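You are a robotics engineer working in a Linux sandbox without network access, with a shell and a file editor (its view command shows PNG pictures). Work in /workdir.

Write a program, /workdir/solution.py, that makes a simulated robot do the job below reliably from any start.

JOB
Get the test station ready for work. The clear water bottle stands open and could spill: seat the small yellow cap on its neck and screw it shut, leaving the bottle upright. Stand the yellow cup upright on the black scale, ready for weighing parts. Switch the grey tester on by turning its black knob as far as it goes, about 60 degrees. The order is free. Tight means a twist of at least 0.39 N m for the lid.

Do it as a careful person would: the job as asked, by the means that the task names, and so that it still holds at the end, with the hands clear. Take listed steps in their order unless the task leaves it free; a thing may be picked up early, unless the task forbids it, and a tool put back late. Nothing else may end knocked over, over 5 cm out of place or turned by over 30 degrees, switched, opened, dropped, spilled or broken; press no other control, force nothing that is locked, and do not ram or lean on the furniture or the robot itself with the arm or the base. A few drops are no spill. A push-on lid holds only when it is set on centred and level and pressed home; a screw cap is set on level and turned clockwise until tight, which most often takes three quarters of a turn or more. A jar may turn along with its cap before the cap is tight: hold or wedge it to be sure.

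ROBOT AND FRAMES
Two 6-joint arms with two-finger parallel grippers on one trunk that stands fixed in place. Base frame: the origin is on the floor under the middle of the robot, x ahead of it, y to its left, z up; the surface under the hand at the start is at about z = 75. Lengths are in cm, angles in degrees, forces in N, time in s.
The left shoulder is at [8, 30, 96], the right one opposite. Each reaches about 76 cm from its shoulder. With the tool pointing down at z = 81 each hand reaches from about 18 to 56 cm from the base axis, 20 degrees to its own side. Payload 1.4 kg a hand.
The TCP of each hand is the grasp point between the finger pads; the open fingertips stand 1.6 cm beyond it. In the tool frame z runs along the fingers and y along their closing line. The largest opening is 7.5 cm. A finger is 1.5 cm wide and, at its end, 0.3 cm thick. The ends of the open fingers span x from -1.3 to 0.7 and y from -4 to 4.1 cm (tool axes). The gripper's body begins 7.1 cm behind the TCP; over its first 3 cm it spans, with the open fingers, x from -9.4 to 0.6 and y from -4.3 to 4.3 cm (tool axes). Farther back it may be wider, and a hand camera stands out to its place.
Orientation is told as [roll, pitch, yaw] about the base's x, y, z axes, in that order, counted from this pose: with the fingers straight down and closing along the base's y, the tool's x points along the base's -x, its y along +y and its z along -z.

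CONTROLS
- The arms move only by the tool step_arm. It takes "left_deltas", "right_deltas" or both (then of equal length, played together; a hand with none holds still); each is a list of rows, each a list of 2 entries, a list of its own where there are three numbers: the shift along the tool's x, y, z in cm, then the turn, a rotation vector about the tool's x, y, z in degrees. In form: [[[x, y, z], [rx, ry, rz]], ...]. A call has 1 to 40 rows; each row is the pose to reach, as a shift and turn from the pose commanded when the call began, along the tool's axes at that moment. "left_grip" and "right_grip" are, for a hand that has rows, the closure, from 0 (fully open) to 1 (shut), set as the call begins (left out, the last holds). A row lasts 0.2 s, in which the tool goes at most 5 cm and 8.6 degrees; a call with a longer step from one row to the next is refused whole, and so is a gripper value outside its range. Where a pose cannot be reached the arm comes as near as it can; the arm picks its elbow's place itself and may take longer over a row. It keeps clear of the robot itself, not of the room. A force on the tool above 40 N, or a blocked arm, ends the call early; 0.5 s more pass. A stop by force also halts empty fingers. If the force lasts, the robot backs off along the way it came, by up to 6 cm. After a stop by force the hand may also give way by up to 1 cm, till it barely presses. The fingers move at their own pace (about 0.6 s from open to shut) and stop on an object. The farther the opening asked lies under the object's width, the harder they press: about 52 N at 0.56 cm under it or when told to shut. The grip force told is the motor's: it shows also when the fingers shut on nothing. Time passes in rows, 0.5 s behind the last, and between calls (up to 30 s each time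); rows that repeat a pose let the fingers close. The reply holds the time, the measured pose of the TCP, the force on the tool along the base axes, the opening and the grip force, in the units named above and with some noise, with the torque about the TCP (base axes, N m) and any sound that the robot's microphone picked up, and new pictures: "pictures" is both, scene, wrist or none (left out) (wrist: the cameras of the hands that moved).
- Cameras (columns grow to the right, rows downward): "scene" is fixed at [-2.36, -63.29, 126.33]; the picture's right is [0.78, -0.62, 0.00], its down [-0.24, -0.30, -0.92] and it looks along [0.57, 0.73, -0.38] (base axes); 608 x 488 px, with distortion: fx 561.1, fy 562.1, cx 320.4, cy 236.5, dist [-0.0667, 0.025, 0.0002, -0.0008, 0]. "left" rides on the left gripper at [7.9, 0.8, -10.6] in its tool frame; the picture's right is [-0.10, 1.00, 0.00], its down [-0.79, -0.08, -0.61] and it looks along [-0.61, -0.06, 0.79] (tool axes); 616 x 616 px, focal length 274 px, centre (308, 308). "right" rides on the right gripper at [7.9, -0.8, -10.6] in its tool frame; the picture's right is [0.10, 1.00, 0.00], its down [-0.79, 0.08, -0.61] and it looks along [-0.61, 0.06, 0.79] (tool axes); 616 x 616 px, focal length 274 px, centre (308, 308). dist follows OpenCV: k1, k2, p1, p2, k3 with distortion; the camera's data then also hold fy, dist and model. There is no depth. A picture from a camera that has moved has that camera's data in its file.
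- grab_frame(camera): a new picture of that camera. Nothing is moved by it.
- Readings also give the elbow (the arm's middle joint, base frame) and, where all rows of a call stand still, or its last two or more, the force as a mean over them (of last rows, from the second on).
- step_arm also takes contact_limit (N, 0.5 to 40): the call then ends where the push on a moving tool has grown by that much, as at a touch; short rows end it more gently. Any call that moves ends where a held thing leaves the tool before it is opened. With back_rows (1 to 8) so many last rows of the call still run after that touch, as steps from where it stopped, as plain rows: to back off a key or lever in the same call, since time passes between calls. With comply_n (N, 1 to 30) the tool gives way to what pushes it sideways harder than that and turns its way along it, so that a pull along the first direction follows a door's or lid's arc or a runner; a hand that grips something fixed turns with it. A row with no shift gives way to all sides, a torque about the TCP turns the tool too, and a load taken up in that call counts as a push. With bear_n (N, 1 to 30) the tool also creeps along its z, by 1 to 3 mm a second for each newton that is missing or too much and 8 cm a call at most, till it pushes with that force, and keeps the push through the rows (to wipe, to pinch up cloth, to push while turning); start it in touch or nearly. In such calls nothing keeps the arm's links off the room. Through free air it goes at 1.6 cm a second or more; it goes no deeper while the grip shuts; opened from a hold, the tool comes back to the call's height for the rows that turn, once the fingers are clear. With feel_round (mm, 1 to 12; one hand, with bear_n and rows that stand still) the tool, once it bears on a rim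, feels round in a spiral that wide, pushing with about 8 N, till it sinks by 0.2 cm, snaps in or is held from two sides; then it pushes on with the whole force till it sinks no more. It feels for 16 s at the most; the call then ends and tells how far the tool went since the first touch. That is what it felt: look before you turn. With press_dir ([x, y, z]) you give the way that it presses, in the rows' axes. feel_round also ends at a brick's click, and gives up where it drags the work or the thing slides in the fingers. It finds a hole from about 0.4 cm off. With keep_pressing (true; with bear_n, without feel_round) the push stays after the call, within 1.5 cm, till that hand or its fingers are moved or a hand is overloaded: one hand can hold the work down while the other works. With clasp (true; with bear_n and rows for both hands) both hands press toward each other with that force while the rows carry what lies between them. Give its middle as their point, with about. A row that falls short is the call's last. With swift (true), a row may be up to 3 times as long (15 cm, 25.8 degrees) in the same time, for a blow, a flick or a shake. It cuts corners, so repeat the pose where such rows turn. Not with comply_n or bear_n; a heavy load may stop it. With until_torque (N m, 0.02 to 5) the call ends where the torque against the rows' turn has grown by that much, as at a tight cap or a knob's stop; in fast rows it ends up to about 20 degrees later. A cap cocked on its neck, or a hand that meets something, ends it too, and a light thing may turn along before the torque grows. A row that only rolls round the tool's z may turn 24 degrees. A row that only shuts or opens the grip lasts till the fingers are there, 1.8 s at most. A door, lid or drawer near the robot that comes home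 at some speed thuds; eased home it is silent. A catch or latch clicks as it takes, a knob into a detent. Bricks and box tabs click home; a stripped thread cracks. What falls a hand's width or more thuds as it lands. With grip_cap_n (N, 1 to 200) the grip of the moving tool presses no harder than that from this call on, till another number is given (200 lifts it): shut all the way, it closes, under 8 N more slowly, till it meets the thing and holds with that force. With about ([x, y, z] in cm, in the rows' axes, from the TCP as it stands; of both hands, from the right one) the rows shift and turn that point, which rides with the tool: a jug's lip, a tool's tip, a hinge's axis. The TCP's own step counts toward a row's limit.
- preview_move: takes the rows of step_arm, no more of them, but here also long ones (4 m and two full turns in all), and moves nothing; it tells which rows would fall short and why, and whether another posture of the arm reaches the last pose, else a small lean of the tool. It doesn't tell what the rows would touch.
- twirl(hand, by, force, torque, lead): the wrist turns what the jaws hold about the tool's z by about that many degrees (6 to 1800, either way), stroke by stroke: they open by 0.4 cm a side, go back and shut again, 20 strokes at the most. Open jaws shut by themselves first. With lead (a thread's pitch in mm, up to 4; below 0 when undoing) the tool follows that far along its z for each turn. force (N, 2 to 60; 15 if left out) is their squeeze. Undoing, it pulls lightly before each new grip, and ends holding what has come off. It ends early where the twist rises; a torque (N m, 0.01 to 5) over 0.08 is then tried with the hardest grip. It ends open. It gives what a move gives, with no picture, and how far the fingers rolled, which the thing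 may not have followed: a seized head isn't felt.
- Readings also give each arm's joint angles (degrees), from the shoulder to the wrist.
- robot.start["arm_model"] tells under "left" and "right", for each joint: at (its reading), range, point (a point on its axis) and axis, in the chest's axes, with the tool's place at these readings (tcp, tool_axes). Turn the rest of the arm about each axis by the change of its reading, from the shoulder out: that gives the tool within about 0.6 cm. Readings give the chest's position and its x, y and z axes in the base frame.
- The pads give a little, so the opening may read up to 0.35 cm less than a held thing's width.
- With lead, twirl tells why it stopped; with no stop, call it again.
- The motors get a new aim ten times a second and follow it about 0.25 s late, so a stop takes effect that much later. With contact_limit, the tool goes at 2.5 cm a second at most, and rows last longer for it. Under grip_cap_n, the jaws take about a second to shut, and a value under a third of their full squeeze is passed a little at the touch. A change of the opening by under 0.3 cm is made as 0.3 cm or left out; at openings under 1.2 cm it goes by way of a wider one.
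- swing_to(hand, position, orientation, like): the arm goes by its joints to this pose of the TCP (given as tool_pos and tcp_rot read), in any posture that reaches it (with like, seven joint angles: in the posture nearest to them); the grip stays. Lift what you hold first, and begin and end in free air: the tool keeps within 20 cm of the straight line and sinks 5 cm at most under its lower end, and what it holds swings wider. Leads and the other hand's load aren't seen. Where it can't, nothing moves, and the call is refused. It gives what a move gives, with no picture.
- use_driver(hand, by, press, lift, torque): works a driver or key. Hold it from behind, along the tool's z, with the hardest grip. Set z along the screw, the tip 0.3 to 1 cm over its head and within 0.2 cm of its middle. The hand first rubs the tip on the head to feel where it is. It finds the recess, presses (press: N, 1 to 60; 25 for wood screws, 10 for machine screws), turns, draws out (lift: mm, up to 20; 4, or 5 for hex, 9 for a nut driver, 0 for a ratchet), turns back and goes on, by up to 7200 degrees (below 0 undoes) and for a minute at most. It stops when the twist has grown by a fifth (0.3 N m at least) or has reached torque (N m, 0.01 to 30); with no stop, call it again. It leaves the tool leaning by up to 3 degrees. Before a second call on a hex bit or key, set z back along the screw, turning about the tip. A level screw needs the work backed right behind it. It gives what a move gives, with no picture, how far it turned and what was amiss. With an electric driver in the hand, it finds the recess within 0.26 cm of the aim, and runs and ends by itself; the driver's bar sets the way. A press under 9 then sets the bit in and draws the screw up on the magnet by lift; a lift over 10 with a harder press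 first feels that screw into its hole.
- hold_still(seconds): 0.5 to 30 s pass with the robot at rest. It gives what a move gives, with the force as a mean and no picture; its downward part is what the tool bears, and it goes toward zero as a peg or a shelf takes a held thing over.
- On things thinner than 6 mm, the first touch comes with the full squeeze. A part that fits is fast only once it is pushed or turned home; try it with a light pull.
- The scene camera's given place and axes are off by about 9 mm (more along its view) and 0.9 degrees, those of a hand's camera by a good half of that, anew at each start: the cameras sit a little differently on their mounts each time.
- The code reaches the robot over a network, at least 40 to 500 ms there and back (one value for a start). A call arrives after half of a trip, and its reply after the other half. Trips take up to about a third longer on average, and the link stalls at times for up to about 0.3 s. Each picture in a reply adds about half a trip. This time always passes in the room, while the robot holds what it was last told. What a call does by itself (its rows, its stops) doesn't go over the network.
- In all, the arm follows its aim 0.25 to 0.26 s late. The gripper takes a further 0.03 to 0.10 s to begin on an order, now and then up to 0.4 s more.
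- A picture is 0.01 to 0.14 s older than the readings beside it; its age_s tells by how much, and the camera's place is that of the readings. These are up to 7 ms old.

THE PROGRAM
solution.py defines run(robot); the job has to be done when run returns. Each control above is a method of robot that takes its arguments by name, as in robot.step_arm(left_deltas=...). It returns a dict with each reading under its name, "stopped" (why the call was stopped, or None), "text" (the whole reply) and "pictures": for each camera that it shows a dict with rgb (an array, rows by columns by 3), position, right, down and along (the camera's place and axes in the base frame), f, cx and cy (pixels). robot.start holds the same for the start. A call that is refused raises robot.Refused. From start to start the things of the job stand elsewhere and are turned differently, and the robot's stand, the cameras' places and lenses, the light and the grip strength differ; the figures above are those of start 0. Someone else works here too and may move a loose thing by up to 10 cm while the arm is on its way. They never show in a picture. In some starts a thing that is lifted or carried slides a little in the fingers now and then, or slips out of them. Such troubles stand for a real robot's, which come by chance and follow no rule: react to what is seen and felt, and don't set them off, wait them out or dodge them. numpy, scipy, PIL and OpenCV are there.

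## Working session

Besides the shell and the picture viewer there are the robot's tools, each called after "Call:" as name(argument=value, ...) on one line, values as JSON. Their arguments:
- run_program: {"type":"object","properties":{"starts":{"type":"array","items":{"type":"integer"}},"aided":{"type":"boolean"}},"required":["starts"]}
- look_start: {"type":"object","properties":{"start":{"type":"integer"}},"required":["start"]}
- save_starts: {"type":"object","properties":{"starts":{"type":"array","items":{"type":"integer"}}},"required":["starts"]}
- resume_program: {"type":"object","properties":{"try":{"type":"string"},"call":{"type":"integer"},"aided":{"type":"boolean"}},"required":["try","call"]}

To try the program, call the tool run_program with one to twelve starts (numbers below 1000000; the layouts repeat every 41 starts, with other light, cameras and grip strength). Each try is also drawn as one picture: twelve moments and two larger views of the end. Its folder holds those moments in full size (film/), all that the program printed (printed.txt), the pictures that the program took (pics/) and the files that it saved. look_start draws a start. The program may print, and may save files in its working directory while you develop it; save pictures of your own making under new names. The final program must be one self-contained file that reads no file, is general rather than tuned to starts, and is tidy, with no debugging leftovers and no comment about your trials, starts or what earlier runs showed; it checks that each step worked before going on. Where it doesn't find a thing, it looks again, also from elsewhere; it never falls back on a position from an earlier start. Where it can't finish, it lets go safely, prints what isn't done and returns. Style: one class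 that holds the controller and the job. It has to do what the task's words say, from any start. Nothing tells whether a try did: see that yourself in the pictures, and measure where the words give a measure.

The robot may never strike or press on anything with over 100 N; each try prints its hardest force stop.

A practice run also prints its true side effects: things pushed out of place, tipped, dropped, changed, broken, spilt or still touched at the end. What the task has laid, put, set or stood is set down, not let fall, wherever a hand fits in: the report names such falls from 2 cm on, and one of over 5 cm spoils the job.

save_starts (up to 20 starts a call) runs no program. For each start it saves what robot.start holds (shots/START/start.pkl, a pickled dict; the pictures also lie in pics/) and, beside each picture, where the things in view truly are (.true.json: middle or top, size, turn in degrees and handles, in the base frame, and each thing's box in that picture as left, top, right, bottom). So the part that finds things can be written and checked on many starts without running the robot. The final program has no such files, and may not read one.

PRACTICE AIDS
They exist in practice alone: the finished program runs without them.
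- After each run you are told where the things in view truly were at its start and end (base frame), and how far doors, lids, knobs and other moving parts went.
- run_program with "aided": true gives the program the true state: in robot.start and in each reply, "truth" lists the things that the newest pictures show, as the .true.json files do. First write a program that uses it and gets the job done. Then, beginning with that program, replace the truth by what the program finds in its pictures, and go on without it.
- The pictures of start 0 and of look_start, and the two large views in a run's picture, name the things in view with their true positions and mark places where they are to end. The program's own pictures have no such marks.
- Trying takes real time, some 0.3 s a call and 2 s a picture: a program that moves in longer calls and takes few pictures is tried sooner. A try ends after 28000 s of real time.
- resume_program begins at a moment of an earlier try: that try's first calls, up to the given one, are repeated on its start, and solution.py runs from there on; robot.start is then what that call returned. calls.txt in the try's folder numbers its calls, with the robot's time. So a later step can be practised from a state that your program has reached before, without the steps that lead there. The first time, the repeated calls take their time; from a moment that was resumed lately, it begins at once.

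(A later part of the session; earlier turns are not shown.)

```bash
cd /workdir; cat src/c_job.py; cat src/d_move.py
```

```text
# One estimate holds what is unknown. For each arm: the errors of its six joint readings, the shift of
# its base, and a shift and turn of the hand that hold only near the present posture. For each thing:
# the place of its foot and its heading.
ARM = {"left": np.arange(15), "right": np.arange(15, 30)}
THINGS = ("tester", "scale", "cup", "bottle", "cap")
SLOT = {name: 30 + 4 * k + np.arange(4) for k, name in enumerate(THINGS)}
SLOT["neck"] = SLOT["bottle"]
JOINT_DOUBT = np.array([0.7, 0.8, 1.0, 3.2, 1.8, 2.6])
LOCAL_DOUBT = np.array([0.12, 0.12, 0.12, 0.3, 0.3, 0.3])

# For each obstacle: the clearance that must be kept, the one that is wished for, and the weight of that wish.
MARGINS = {"table": (0.0, 3.0, 2.0), "stand": (1.5, 4.0, 5.0), "arm": (1.2, 7.0, 15.0), "bottle": (1.3, 6.0, 40.0),
           "cup": (1.0, 5.0, 15.0), "tester": (0.8, 4.0, 10.0), "scale": (0.8, 3.0, 10.0), "cap": (0.3, 2.0, 3.0),
           "unseen bottle": (1.0, 3.0, 5.0), "moved bottle": (-np.inf, 2.0, 0.4), "moved cup": (-np.inf, 2.0, 0.15),
           "joints": (0.0, 10.0, 4.0)}
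POSTS = {"bottle": ((BOTTLE_RADIUS, 15.5), (2.6, 18.0), (1.6, BOTTLE_HEIGHT + 0.5)),
         "cup": ((CUP_RIM, CUP_HEIGHT),), "cap": ((CAP_RADIUS, CAP_HEIGHT),)}
CUP_FILL = np.array([[3.3, 3.0], [5.5, 3.4], [8.0, 3.8]])
BOXES = {"tester": (((0.1, -3.4, 0), (13, 11.9, 7.5)), ((-0.9, 7.6, 2.7), (0, 9.4, 4.5)), ((-7.5, -3.4, 0), (0, 11.9, 0.9))),
         "scale": (((-11, -8.5, 0), (11, 8.5, 2.1)),)}
CLUTTER_HEIGHT = 14.0

# For each loose thing: the opening to come in with, the least and the most it reads when held, and the squeeze.
MAX_GAP = 7.5
GRIPS = {"cup": (4.5, 0.08, 2.0, 25.0), "cap": (4.7, 2.8, 3.4, 25.0), "neck": (4.5, 2.8, 3.4, 50.0),
         "bottle": (MAX_GAP, 5.2, 6.8, 42.0)}

# Poses of the left hand that sweep its side of the bench from above the bottle's height.
SURVEY = np.array([[30, 48, 103, 55, 22, 0], [46, 40, 103, 25, 25, 0], [44, 22, 103, -50, 28, 0],
                   [47, 15, 103, -8, 25, 0], [30, 16, 104, -10, 15, 0]], float)
PARKED = np.array([30, 38, 104, 15, 25, 0], float)
MIRROR = {hand: np.array([1, side, 1, side, 1, side]) for hand, side in SIDE.items()}

FINGERTIP = np.array([0.7, 0.0, 1.6])
CAP_SEATED = 20.65
BOTTLE_GRASP = np.array([0.0, 0.0, 11.0, 0.0, 85.0, 0.0])

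# The ways in to the things, as shifts from the grasp: ahead, to the left and up.
WAYS = {"cup": np.array([[-1.0, 0.0, 8.0], [0.0, 0.0, 3.5], [0.0, 0.0, 0.0]]),
        "cap": np.array([[-1.0, 0.0, 7.0], [0.0, 0.0, 3.0], [0.0, 0.0, 0.0]]),
        "neck": np.array([[0.0, 0.0, 5.1], [0.0, 0.0, 4.0], [0.0, 0.0, 0.0]]),
        "bottle": np.array([[-12.0, 0.0, 3.0], [-8.5, 0.0, 0.7], [0.0, 0.0, 0.0]])}

# The fingertips' way at the knob: the place in the tester's frame and how far short of it they stand.
PUSH_WAY = np.array([[-0.8, 2.0, 0.0, 6.0], [-0.8, 2.0, 0.0, 2.0], [-0.4, 2.0, 0.0, 0.0], [-0.4, 0.6, 0.0, 0.0],
                     [-0.4, -0.6, 0.0, 0.0], [-1.4, 0.6, 0.0, 1.0]])
PUSHES = ((0.75, 8.0), (0.95, 10.0), (0.55, 12.0), (1.15, 12.0))
TIGHT = 0.68
SEATED_GAP, HOME_GAP = 0.8, 0.34
CAP_PITCHES = (18, 30, 42, 48, 52)


def cap_grasp(pitch):
    """The fingertips just above the table on either side of the cap."""
    return posed(np.array([-0.1 - 0.012 * (42 - pitch), 0.0, 0.12]), [0.0, pitch, 0.0], FINGERTIP)


def leaned(grasp, lean):
    """A grasp of the cap with the hand turned about the cap's middle by this rotation vector."""
    middle, turn = CAP_HEIGHT / 2 * UP, rotation(lean)
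    return grasp_of(pose_of(middle + turn @ (grasp[:3] - middle), turn @ axes_of(grasp)), np.zeros(3))


def neck_grasp(pitch):
    """The fingers on either side of the seated cap, reaching down past its edge."""
    return shifted(cap_grasp(pitch), (CAP_SEATED - 1.1) * UP)


def rim_grasp(side, pitch):
    """The fingers pinch the cup's sloping wall on its left (1) or right (-1), one inside and one outside."""
    sin, cos = np.sin(np.radians(pitch)), np.cos(np.radians(pitch))
    depth = min(2.0, 3.4 * cos / sin)
    behind = depth * sin / cos
    ahead = 1.5 * cos + max(depth - 1.5 * sin, 0) * (8.6 * cos - 7.1 * sin) / (8.6 * sin + 7.1 * cos)
    lean = about(0, -4.7 * side)
    axes = lean @ facing(0.0, pitch)
    tip = np.array([0.0, side * (CUP_RIM - 0.2), CUP_HEIGHT]) + lean @ [(behind - ahead) / 2, 0.0, -depth]
    return grasp_of(pose_of(tip - axes @ FINGERTIP, axes), np.zeros(3))


def way_in(name, poses):
    """For any array of poses at a thing, the poses by which the hand comes in."""
    return shifted(poses[..., None, :], WAYS[name] @ flip(about(2, poses[..., 3])))


def chosen(plans, complaint):
    """The rest of the plan whose cost, its first entry, is least."""
    cost, *plan = min(plans, key=lambda plan: plan[0], default=[np.inf])
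    if np.isinf(cost):
        raise RuntimeError(complaint)
    return plan


class Job:
    """Drives both arms, keeps the estimate of the bench and does the three parts of the job."""

    def __init__(self, robot):
        self.robot = robot
        self.now = robot.start
        self.aim = {hand: self.joints(hand) for hand in SIDE}
        self.trim = {hand: np.zeros((2, 6)) for hand in SIDE}
        self.mount = {hand: (LENS_PLACE * [1, side, 1], LENS_AXES * np.outer([1, side, 1], [side, 1, 1]))
                      for hand, side in SIDE.items()}
        self.held = {hand: None for hand in SIDE}
        self.lifted = {hand: False for hand in SIDE}
        self.way_out = {hand: [] for hand in SIDE}
        self.grasp = {}
        self.view = {}
        self.known = {}
        self.cap_seated = False
        self.random = np.random.default_rng(0)
        self.state = np.zeros(30 + 4 * len(THINGS))
        self.doubt = np.zeros((len(self.state),) * 2)
        self.last_posture = dict(self.aim)
        for hand, q in self.aim.items():
            # At rest the TCP is read nearly right, so the base shift all but cancels the joint errors.
            spread = np.diag(np.r_[JOINT_DOUBT, 0.4, 0.4, 0.4, LOCAL_DOUBT])
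            spread[6:9, :6] = (forward(hand, q)[0] - forward(hand, q + np.diag(JOINT_DOUBT))[0]).T
            self.doubt[np.ix_(ARM[hand], ARM[hand])] = spread @ spread.T

    # Where the hands and the things are

    def joints(self, hand):
        axes = Rotation.from_euler("xyz", self.now[hand + "_tcp_rot"], degrees=True).as_matrix() @ TOOL_DOWN
        return inverse(hand, np.array(self.now[hand + "_tool_pos"]), axes)

    def gap(self, hand):
        return self.now[hand + "_finger_gap"]

    def tool(self, hand, q=None, state=None):
        """The true TCP, tool axes and arm points for the given or the present joint readings."""
        error = (self.state if state is None else state)[ARM[hand]]
        tcp, axes, points = forward(hand, (self.joints(hand) if q is None else q) + error[:6])
        shift = error[6:9] + error[9:12]
        return tcp + shift, rotation(error[12:]) @ axes, [point + shift for point in points]

    def solve(self, hand, poses):
        """The joint readings at which the hand truly has these poses."""
        error = self.state[ARM[hand]]
        axes = rotation(-error[12:]) @ axes_of(poses)
        return inverse(hand, poses[..., :3] - error[6:9] - error[9:12], axes) - error[:6]

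    def pose(self, hand):
        return pose_of(*self.tool(hand)[:2])

    def camera(self, hand, q=None, state=None):
        tcp, axes, _ = self.tool(hand, q, state)
        return {"place": tcp + axes @ self.mount[hand][0], "axes": axes @ self.mount[hand][1]}

    def foot(self, name):
        return self.state[SLOT[name][:3]]

    def heading(self, name):
        return self.state[SLOT[name][3]]

    def point(self, name, local):
        return self.foot(name) + np.asarray(local) @ about(2, self.heading(name)).T

    def afresh(self, name, foot, heading, lift):
        """The estimate with all forgotten about one thing but how high it stands."""
        state, doubt, slot = self.state.copy(), self.doubt.copy(), SLOT[name]
        state[slot] = foot[0], foot[1], TABLE + lift, heading
        doubt[slot], doubt[:, slot] = 0.0, 0.0
        doubt[slot, slot] = 100.0, 100.0, 0.07 ** 2, 400.0 * (name in ("tester", "scale"))
        return state, doubt

    def forget(self, name, near):
        """Gives up a thing's place; a search for it will begin near the given one."""
        self.state, self.doubt = self.afresh(name, near, 0.0, 0.0)
        self.known = {other: far for other, far in self.known.items() if SLOT[other] is not SLOT[name]}

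    def fuse(self, hand, name, fit, state, doubt):
        """A Kalman update from a thing's edges: its misfit, the new estimate and the new doubt."""
        q, slot = self.joints(hand), SLOT[name]

        def misfit(x):
            points = x[slot[:3]] + fit["points"] @ about(2, x[slot[3]]).T
            return ((project(self.camera(hand, q, x), points) - fit["pixels"]) * fit["normal"]).sum(1)

        count = len(fit["part"])
        noise = 0.3 * max(1.0, count / 16) * np.eye(count) + 0.1 * (fit["part"] == fit["part"][:, None])
        slope, best = np.zeros((count, len(state))), state
        for _ in range(3):
            base = misfit(best)
            for k in np.r_[ARM[hand], slot]:
                slope[:, k] = (misfit(best + 1e-3 * (np.arange(len(state)) == k)) - base) * 1e3
            surprise = slope @ (best - state) - base
            weights = np.linalg.inv(slope @ doubt @ slope.T + noise)
            gain = doubt @ slope.T @ weights
            best = state + gain @ surprise
        doubt = doubt - gain @ slope @ doubt
        return surprise @ weights @ surprise, best, (doubt + doubt.T) / 2

    def sightings(self, view, name):
        """Fits of a thing: first where it is expected, then wherever else it may show."""
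        if name in self.known and self.believable(view, name, self.foot(name)):
            for spread in (0.6, 2.0):
                fit = fit_shape(view, SHAPES[name], self.foot(name), about(2, self.heading(name)), spread)
                if trust(name, fit):
                    yield fit
        for foot, heading in guesses(view, name):
            nearer = norm(foot - view["place"]) < self.known.get(name, np.inf)
            if (nearer or norm(foot - self.foot(name)) < 15) and self.believable(view, name, foot):
                fit = fit_shape(view, SHAPES[name], foot, about(2, heading))
                if trust(name, fit) == 2:
                    yield fit

    def accept(self, hand, name, fit):
        """Takes a fit into the estimate if it agrees with it; only one beyond doubt may show a thing moved."""
        lift = SCALE_HEIGHT * (name in ("cup", "cap") and self.on_scale(fit["foot"], 0.0))
        moved = self.fuse(hand, name, fit, *self.afresh(name, fit["foot"], bearing(fit["axes"][:, 0]), lift))
        unmoved = self.fuse(hand, name, fit, self.state, self.doubt) if name in self.known else (np.inf,)
        agrees = unmoved[0] < moved[0] + 7 * trust(name, fit)
        if moved[0] > 15 * trust(name, fit) or not (agrees or trust(name, fit) == 2):
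            return False
        _, self.state, self.doubt = unmoved if agrees else moved
        self.known[name] = min(self.known.get(name, np.inf), fit["range"])
        return True

    def frame(self, hand, rgb):
        """A picture just taken, with the camera's place and the pixels that the hand hides."""
        return dict(picture_layers(rgb), hidden=gripper_mask(self.mount[hand], self.gap(hand)), **self.camera(hand))

    def study(self, hand, rgb, names, wary=False):
        """Improves the estimate from a picture just taken, the sure sightings first, and tells which things it shows."""
        q, local = self.joints(hand), ARM[hand][9:]
        kept = np.exp(-norm(q - self.last_posture[hand]) / 40)
        self.last_posture[hand] = q
        self.state[local] *= kept
        self.doubt[local] *= kept
        self.doubt[:, local] *= kept
        self.doubt[local, local] += (1 - kept ** 2) * LOCAL_DOUBT ** 2
        view = self.view[hand] = self.frame(hand, rgb)
        seen, unsure = set(), []
        for name in names:
            view.update(self.camera(hand))
            for fit in self.sightings(view, name):
                if trust(name, fit) < 2:
                    unsure.append((name, fit))
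                elif self.accept(hand, name, fit):
                    seen.add(name)
                    break
        for name, fit in unsure:
            if not wary and name not in seen and self.accept(hand, name, fit):
                seen.add(name)
        view.update(self.camera(hand))
        return seen

    def on_scale(self, foot, margin):
        return "scale" in self.known and box_distance(
            foot * [1, 1, 0], self.foot("scale"), self.heading("scale"), (-11, -8.5, -200), (11, 8.5, 200)) < -margin

    def believable(self, view, name, foot):
        """Nothing stands on the tester, and a cap seen through the bottle is not where it seems."""
        if name == "cap" and "bottle" in self.known:
            sight = np.linspace(view["place"], foot + UP, 40)
            if post_distance(sight, self.foot("bottle"), BOTTLE_RADIUS, 17.0).min() < 1.0:
                return False
        return name == "tester" or "tester" not in self.known or box_distance(
            foot * [1, 1, 0], self.foot("tester"), self.heading("tester"), (-7.5, -3.4, -200), (13, 11.8, 200)) > 0

    # What the arms must keep clear of

    def body(self, hand, q, gap):
        """Centres and radii of spheres that fill the arm, the hand and a cup in it."""
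        tcp, axes, (shoulder, elbow, knuckle, wrist, motor) = self.tool(hand, q)
        spheres = [(FINGER + [0, gap / 2, 0, 0]) * [1, side, 1, 1] for side in (-1, 1)]
        spheres.append(HAND_BODY * [1, SIDE[hand], 1, 1])
        if self.held[hand] == "cup":
            grasp, (heights, radii) = self.grasp[hand], CUP_FILL.T
            spheres.append(np.c_[(np.outer(heights, UP) - grasp[:3]) @ axes_of(grasp), radii])
        spheres = np.vstack(spheres)
        links = [shoulder + t * (elbow - shoulder) for t in (0.35, 0.7, 1.0)]
        links += [elbow + t * (knuckle - elbow) for t in (0.2, 0.4, 0.6, 0.8, 1.0)] + [wrist, motor]
        centres = np.concatenate([tcp[..., None, :] + spheres[:, :3] @ flip(axes), np.stack(links, -2)], -2)
        return centres, np.r_[spheres[:, 3], 4.0, 4.0, 5.0, 5.0, 4.5, 4.0, 3.8, 4.0, 3.3, 3.3]

    def distances(self, hand, points, other):
        """How far these points are from each obstacle; other is the other arm's joints and opening, if it counts."""
        found = {"table": points[..., 2] - TABLE, "stand": box_distance(points, 0.0, 0.0, (-12, -43, 0), (17.5, 43, 86.5))}
        if other:
            centres, radii = self.body(OTHER[hand], *other)
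            squares = (points ** 2).sum(-1)[..., None] - 2 * points @ centres.T + (centres ** 2).sum(1)
            found["arm"] = (np.sqrt(abs(squares)) - radii).min(-1)
        for name, posts in POSTS.items():
            if name in self.known and self.held[hand] != name:
                found[name] = np.min([post_distance(points, self.foot(name), *post) for post in posts], 0)
                if name != "cap" and name not in self.held.values():
                    found["moved " + name] = np.maximum(post_distance(points, self.foot(name), 13.0, posts[-1][1]), 0)
        for name, boxes in BOXES.items():
            if name in self.known:
                found[name] = np.min([box_distance(points, self.foot(name), self.heading(name), *b) for b in boxes], 0)
        if "bottle" not in self.known:
            found["unseen bottle"] = np.where(points[..., 0] > 20, points[..., 2] - TABLE - BOTTLE_HEIGHT, 50.0)
        return found

    def clearances(self, hand, q, gap=None, other=None):
        """The room left to each obstacle for any array of joint readings, and how low the arm then is."""
        centres, radii = self.body(hand, q, self.gap(hand) if gap is None else gap)
        other = (self.joints(OTHER[hand]), self.gap(OTHER[hand])) if other is None else other
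        found = {name: far - radii for name, far in self.distances(hand, centres, other).items()}
        room = {name: far.min(-1) for name, far in found.items()}
        return dict(room, joints=joint_slack(q)), (np.clip(1 - found["table"] / CLUTTER_HEIGHT, 0, 1) ** 2).mean(-1)

    def risk(self, hand, poses, least=None, **options):
        """A cost for each pose, infinite where it can't be taken; least sets some margins anew or lifts them."""
        least, q = least or {}, self.solve(hand, poses)
        able = joint_slack(q) >= least.get("joints", 0.0)
        room, lowness = self.clearances(hand, q[able], **options)
        cost = np.full(able.shape, np.inf)
        cost[able] = lowness * 4.0 * (self.held[hand] != "cup")
        for name, far in room.items():
            needed, wished, weight = MARGINS[name]
            needed = least.get(name, needed)
            if needed is not None:
                cost[able] += np.where(far < needed, np.inf, weight * np.maximum(1 - far / wished, 0) ** 2)
        return cost

    def route(self, hand, goal):
        """The stops of a cheap clear way to a pose; a cup in the hand is kept upright."""
        start = self.pose(hand)
        ends = self.clearances(hand, self.solve(hand, np.array([start, goal])))[0]
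        least = {name: min(MARGINS[name][0] - 3 * (name == "joints"), far.min() - 0.3) for name, far in ends.items()}
        for count in (25, 50, 100):
            stops = start + self.random.choice([0, 0, 0.3, 0.5, 0.7, 1, 1], (20 * count, 1)) * change(start, goal)
            offsets = self.random.normal(size=stops.shape) * [4, 4, 12, 20, 15, 15]
            offsets[:, 2] = abs(offsets[:, 2])
            offsets[:, :2] += unit((arm_base(hand) - stops[:, :3])[:, :2]) * self.random.uniform(0, 14, (len(stops), 1))
            if self.held[hand] == "cup":
                offsets *= [2, 2, 0.4, 1, 0, 0]
            stops = stops + offsets * self.random.uniform(0.1, 1.6, (len(stops), 1))
            lifts = [shifted(end, np.outer([4, 9, 15, 22], UP)) for end in (start, goal)]
            stops = np.vstack(lifts + [stops[stops[:, 4] > 8]])
            risk = self.risk(hand, stops, least)
            usable = np.flatnonzero(np.isfinite(risk))
            usable = np.union1d(usable[:2 * count], usable[np.argsort(risk[usable])[:count]])
            way = self.link(hand, np.vstack([start, stops[usable], goal]), np.r_[0.0, risk[usable], 0.0], least)
            if way is not None:
                return way
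        raise RuntimeError(f"the {hand} arm finds no clear way")

    def link(self, hand, stops, risk, least):
        """The cheapest chain of straight legs from the first stop to the last; legs are checked only as needed."""
        length = span(change(stops[:, None], stops))
        cost, checked = 8 + length * (1 + (risk[:, None] + risk) / 3), np.zeros(length.shape, bool)
        for _ in range(300):
            total, before = dijkstra(cost, indices=0, return_predecessors=True)
            if np.isinf(total[-1]):
                break
            way = [len(stops) - 1]
            while way[0]:
                way.insert(0, before[way[0]])
            legs = [(i, j) for i, j in zip(way, way[1:]) if not checked[i, j]]
            if not legs:
                return stops[way[1:]]
            for i, j in legs:
                poses = stops[i] + np.linspace(0, 1, int(length[i, j] / 1.5) + 3)[:, None] * change(stops[i], stops[j])
                cost[i, j] = cost[j, i] = 8 + length[i, j] * (1 + self.risk(hand, poses, least).mean())
                checked[i, j] = checked[j, i] = True
        return None

    # Moving

    def command(self, hand, aims, **options):
        """Sends joint aims as rows, split where a row would be too long."""
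        aims = np.vstack([self.aim[hand], aims])
        tcp, axes, _ = forward(hand, aims)
        size = np.maximum(norm(np.diff(tcp, axis=0)) / 4.5, norm(rotvec(flip(axes[:-1]) @ axes[1:])) / 7.8)
        aims = np.vstack([np.linspace(a, b, int(n) + 2)[1:] for a, b, n in zip(aims, aims[1:], size)])
        for first in range(0, len(aims), 40):
            tcp, axes, _ = forward(hand, np.vstack([self.aim[hand], aims[first:first + 40]]))
            rows = np.stack([(tcp[1:] - tcp[0]) @ axes[0], rotvec(axes[0].T @ axes[1:])], 1)
            self.now = self.robot.step_arm(**{hand + "_deltas": rows.tolist()}, **options)
            stopped = self.now["stopped"] or "out of reach" in self.now["text"] and "a pose is out of reach"
            self.aim[hand] = self.joints(hand) if stopped else aims[first:first + 40][-1]
            if stopped:
                return stopped

    def drive(self, hand, track, free=True, **options):
        """Goes through joint readings, leading each joint by its friction, which a free move teaches anew."""
        q = self.joints(hand)
        if np.any(track < np.minimum(JOINT_LOW - 7, q - 2)) or np.any(track > np.maximum(JOINT_HIGH + 4, q + 2)):
            raise RuntimeError(f"a pose lies beyond the {hand} arm's reach")
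        self.trim[hand] *= np.exp(-norm(track[-1] - q) / 80)
        lead, way, aims = self.aim[hand] - q, np.zeros(6), []
        for target, step in zip(track, np.diff(np.vstack([q, track]), axis=0)):
            low, high = np.outer([-1, 1], dead_band(target)) + self.trim[hand]
            way = np.clip(way + 12 * step, -1, 1)
            lead = np.clip(lead + 6 * step * (high - low), low, high)
            aims.append(target + lead)
        stopped = self.command(hand, aims, **options)
        if stopped and not ("until_torque" in options and "torque grew" in stopped):
            raise RuntimeError(f"the {hand} arm was stopped: {stopped}")
        if free:
            miss = np.clip(self.joints(hand) - track[-1], -0.8, 0.8) * (abs(way) > 0.99)
            self.trim[hand] -= miss * (0.4 + np.outer([-0.2, 0.2], way))
        return stopped

    def follow(self, hand, poses, **options):
        return self.drive(hand, self.solve(hand, poses), **options)

    def press(self, hand, poses, force, rise=6, **options):
        """Goes through poses in touch with something, the push of the fingertips rising to this force over some rows."""
        track = self.solve(hand, poses)
        tcp, axes, _ = self.tool(hand, track[:, None] + np.vstack([np.zeros(6), np.eye(6)]))
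        tips = tcp + FINGERTIP[2] * axes[..., 2]
        give = np.degrees((tips[:, 1:] - tips[:, :1]) @ force / 100) / STIFFNESS
        share = np.minimum(np.arange(1, len(track) + 1) / rise, 1)[:, None]
        return self.drive(hand, track + share * give, free=False, **options)

    def move(self, hand, goal, pace=1.0, **options):
        """Goes straight to a pose, easing in and out, by about pace centimetres a row."""
        start = self.pose(hand)
        step = change(start, goal)
        t = np.linspace(0, 1, int(span(step * [1, 1, 1, 2, 2, 2]) / pace) + 4)[1:, None]
        self.follow(hand, start + step * (t * t * (3 - 2 * t) + np.sin(t * np.pi / 2)) / 2, **options)

    def reach(self, hand, goal, pace=0.6, within=0.15):
        """Goes straight to a pose and makes up for what is missed, chiefly with the joints that stick least."""
        self.move(hand, goal, pace)
        for _ in range(3):
            q = self.joints(hand)
            tcp, axes, _ = self.tool(hand, np.vstack([q, q + np.eye(6)]))
            misses = np.c_[tcp - goal[:3], 0.07 * rotvec(axes @ axes_of(goal).T)]
            if norm(misses[0]) < within:
                return
            slope, damping = misses[1:] - misses[0], np.diag([0.05, 0.45, 0.3, 0.05, 0.05, 0.05]) ** 2
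            step = -np.linalg.solve(slope @ slope.T + damping, slope @ misses[0])
            self.drive(hand, q + np.outer([0.5, 1, 1], step * (abs(step) > 0.07)))

    def travel(self, hand, goal, pace=2.4, within=0.5):
        if span(change(self.pose(hand), goal)) > within:
            for stop in self.route(hand, goal):
                self.move(hand, stop, pace)

    def withdraw(self, hand):
        """Takes the hand back out of a tight place by the way that it came in."""
        if self.way_out[hand]:
            # After a touch, the play in the joints may lie the other way.
            self.doubt[ARM[hand][9:], ARM[hand][9:]] += LOCAL_DOUBT ** 2
        while self.way_out[hand]:
            self.move(hand, self.way_out[hand].pop(), 0.8, free=False)

    def park(self, hand):
        self.withdraw(hand)
        self.travel(hand, PARKED * MIRROR[hand], within=3.0)

    def grip(self, hand, gap, force=30.0):
        self.command(hand, [self.aim[hand]], **{hand + "_grip": 1 - gap / MAX_GAP, "grip_cap_n": force})

    # Looking

    def photograph(self, hand):
        self.command(hand, [self.aim[hand]], pictures="wrist")
        return self.now["pictures"][hand]["rgb"]

    def loose_names(self):
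        return [name for name in THINGS if not (self.hand_with(name) or name == "cap" and self.cap_seated)]

    def look(self, hand):
        return self.study(hand, self.photograph(hand), self.loose_names())

    def survey(self):
        """Lifts both hands above the bottle's height, sweeps the bench and learns how the cameras sit."""
        for hand in SIDE:
            pose = self.pose(hand)
            start = np.r_[pose[:3], 0.0, 0.0, 0.0]
            goal = np.r_[pose[:2], max(pose[2], 102.5), 0.0, 28.0 if pose[0] < 45 else 36.0, 0.0]
            self.follow(hand, np.linspace(start, goal, 9)[1:])
        for hand in SIDE:
            replies = [self.robot.start]
            for pose in SURVEY * MIRROR[hand]:
                self.move(hand, pose, 2.8)
                self.photograph(hand)
                replies.append(self.now)
            images = [reply["pictures"][hand]["rgb"] for reply in replies]
            self.mount[hand] = fit_mount(hand, images)
            for self.now, image in zip(replies, images):
                self.study(hand, image, self.loose_names(), wary=True)
            self.move(hand, PARKED * MIRROR[hand], 2.8)

    def find(self, *names):
        for name in names:
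            if name not in self.known:
                self.search(name)

    def search(self, name):
        """Looks for a thing from ever new places, first about where it last was, till it is seen."""
        spots = block(np.arange(15, 91, 3.0), np.arange(-78, 79, 3.0), (TABLE,))
        hope = 0.02 + np.exp(-norm(spots - self.foot(name)) ** 2 / 300)
        heights = np.vstack([piece["points"] for piece in SHAPES[name]])[:, 2]
        poses, worth = {}, {}
        for hand in (hand for hand in SIDE if not self.held[hand]):
            grid = np.array(list(itertools.product(
                (22, 32, 42, 52), range(-10, 66, 15), (104,), range(-70, 71, 28), (15, 30, 45), (0,))), float)
            poses[hand] = (grid * MIRROR[hand])[np.isfinite(self.risk(hand, grid * MIRROR[hand], other=()))]
            hidden, rows = gripper_mask(self.mount[hand], self.gap(hand)), []
            for q in self.solve(hand, poses[hand]):
                view = dict(self.camera(hand, q), hidden=hidden)
                shown = [in_sight(view, project(view, spots + z * UP)) for z in (heights.min(), heights.max())]
                rows.append(shown[0] * shown[1] * np.clip((55 - norm(spots - view["place"])) / 25, 0, 1))
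            worth[hand] = np.array(rows)
        for _ in range(12 if worth else 0):
            hand = max(worth, key=lambda h: (worth[h] @ hope).max())
            best = (worth[hand] @ hope).argmax()
            if not self.held[OTHER[hand]]:
                self.park(OTHER[hand])
            hope = hope * (1 - 0.7 * worth[hand][best])
            worth[hand][best] = 0
            if np.isfinite(self.risk(hand, poses[hand][best])):
                self.travel(hand, poses[hand][best])
                if name in self.look(hand):
                    return
        raise RuntimeError(f"the {name} is nowhere to be seen")

    def sight(self, hand, name):
        """Looks at a thing that is about to be worked on, and gives up the plan if it is elsewhere."""
        was = self.foot(name)
        if name not in self.study(hand, self.photograph(hand), [name] if name == "neck" else self.loose_names()):
            self.forget(name, was)
            raise RuntimeError(f"the {name} is not where it was")
        if norm(self.foot(name) - was) > 2.0:
            raise RuntimeError(f"the {name} has been moved")

    def check_grasp(self, hand, anew=True):
        """Makes sure that the held thing is still there, and measures how it now sits in the fingers."""
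        name, grasp = self.held[hand], self.grasp[hand]
        if anew:
            self.look(hand)
        view = dict(self.view[hand], place=self.mount[hand][0], axes=self.mount[hand][1])
        foot = -grasp[:3] @ axes_of(grasp)
        for spread in (0.6, 1.5):
            fit = fit_shape(view, SHAPES[name], foot, axes_of(grasp).T, spread, (6.0, 6.0, 6.0))
            if trust(name, fit):
                # The fingers hide the cap's sides, so the picture doesn't tell how far off it is.
                blind = unit(foot - view["place"]) * (name == "cap")
                foot = fit["foot"] - blind * (blind @ (fit["foot"] - foot))
                lean = np.cross(axes_of(grasp)[2], fit["axes"][:, 2])
                axes = rotation(np.degrees(lean) * np.clip(norm(lean) / 0.04 - 1, 0, 1)) @ axes_of(grasp).T
                self.grasp[hand] = grasp_of(pose_of(-foot @ axes, axes.T), np.zeros(3))
                return fit
        if self.gap(hand) < GRIPS[name][1]:
            self.forget(name, self.pose(hand))
            self.held[hand], self.lifted[hand] = None, False
            raise RuntimeError(f"the {name} has slipped out of the fingers")
```

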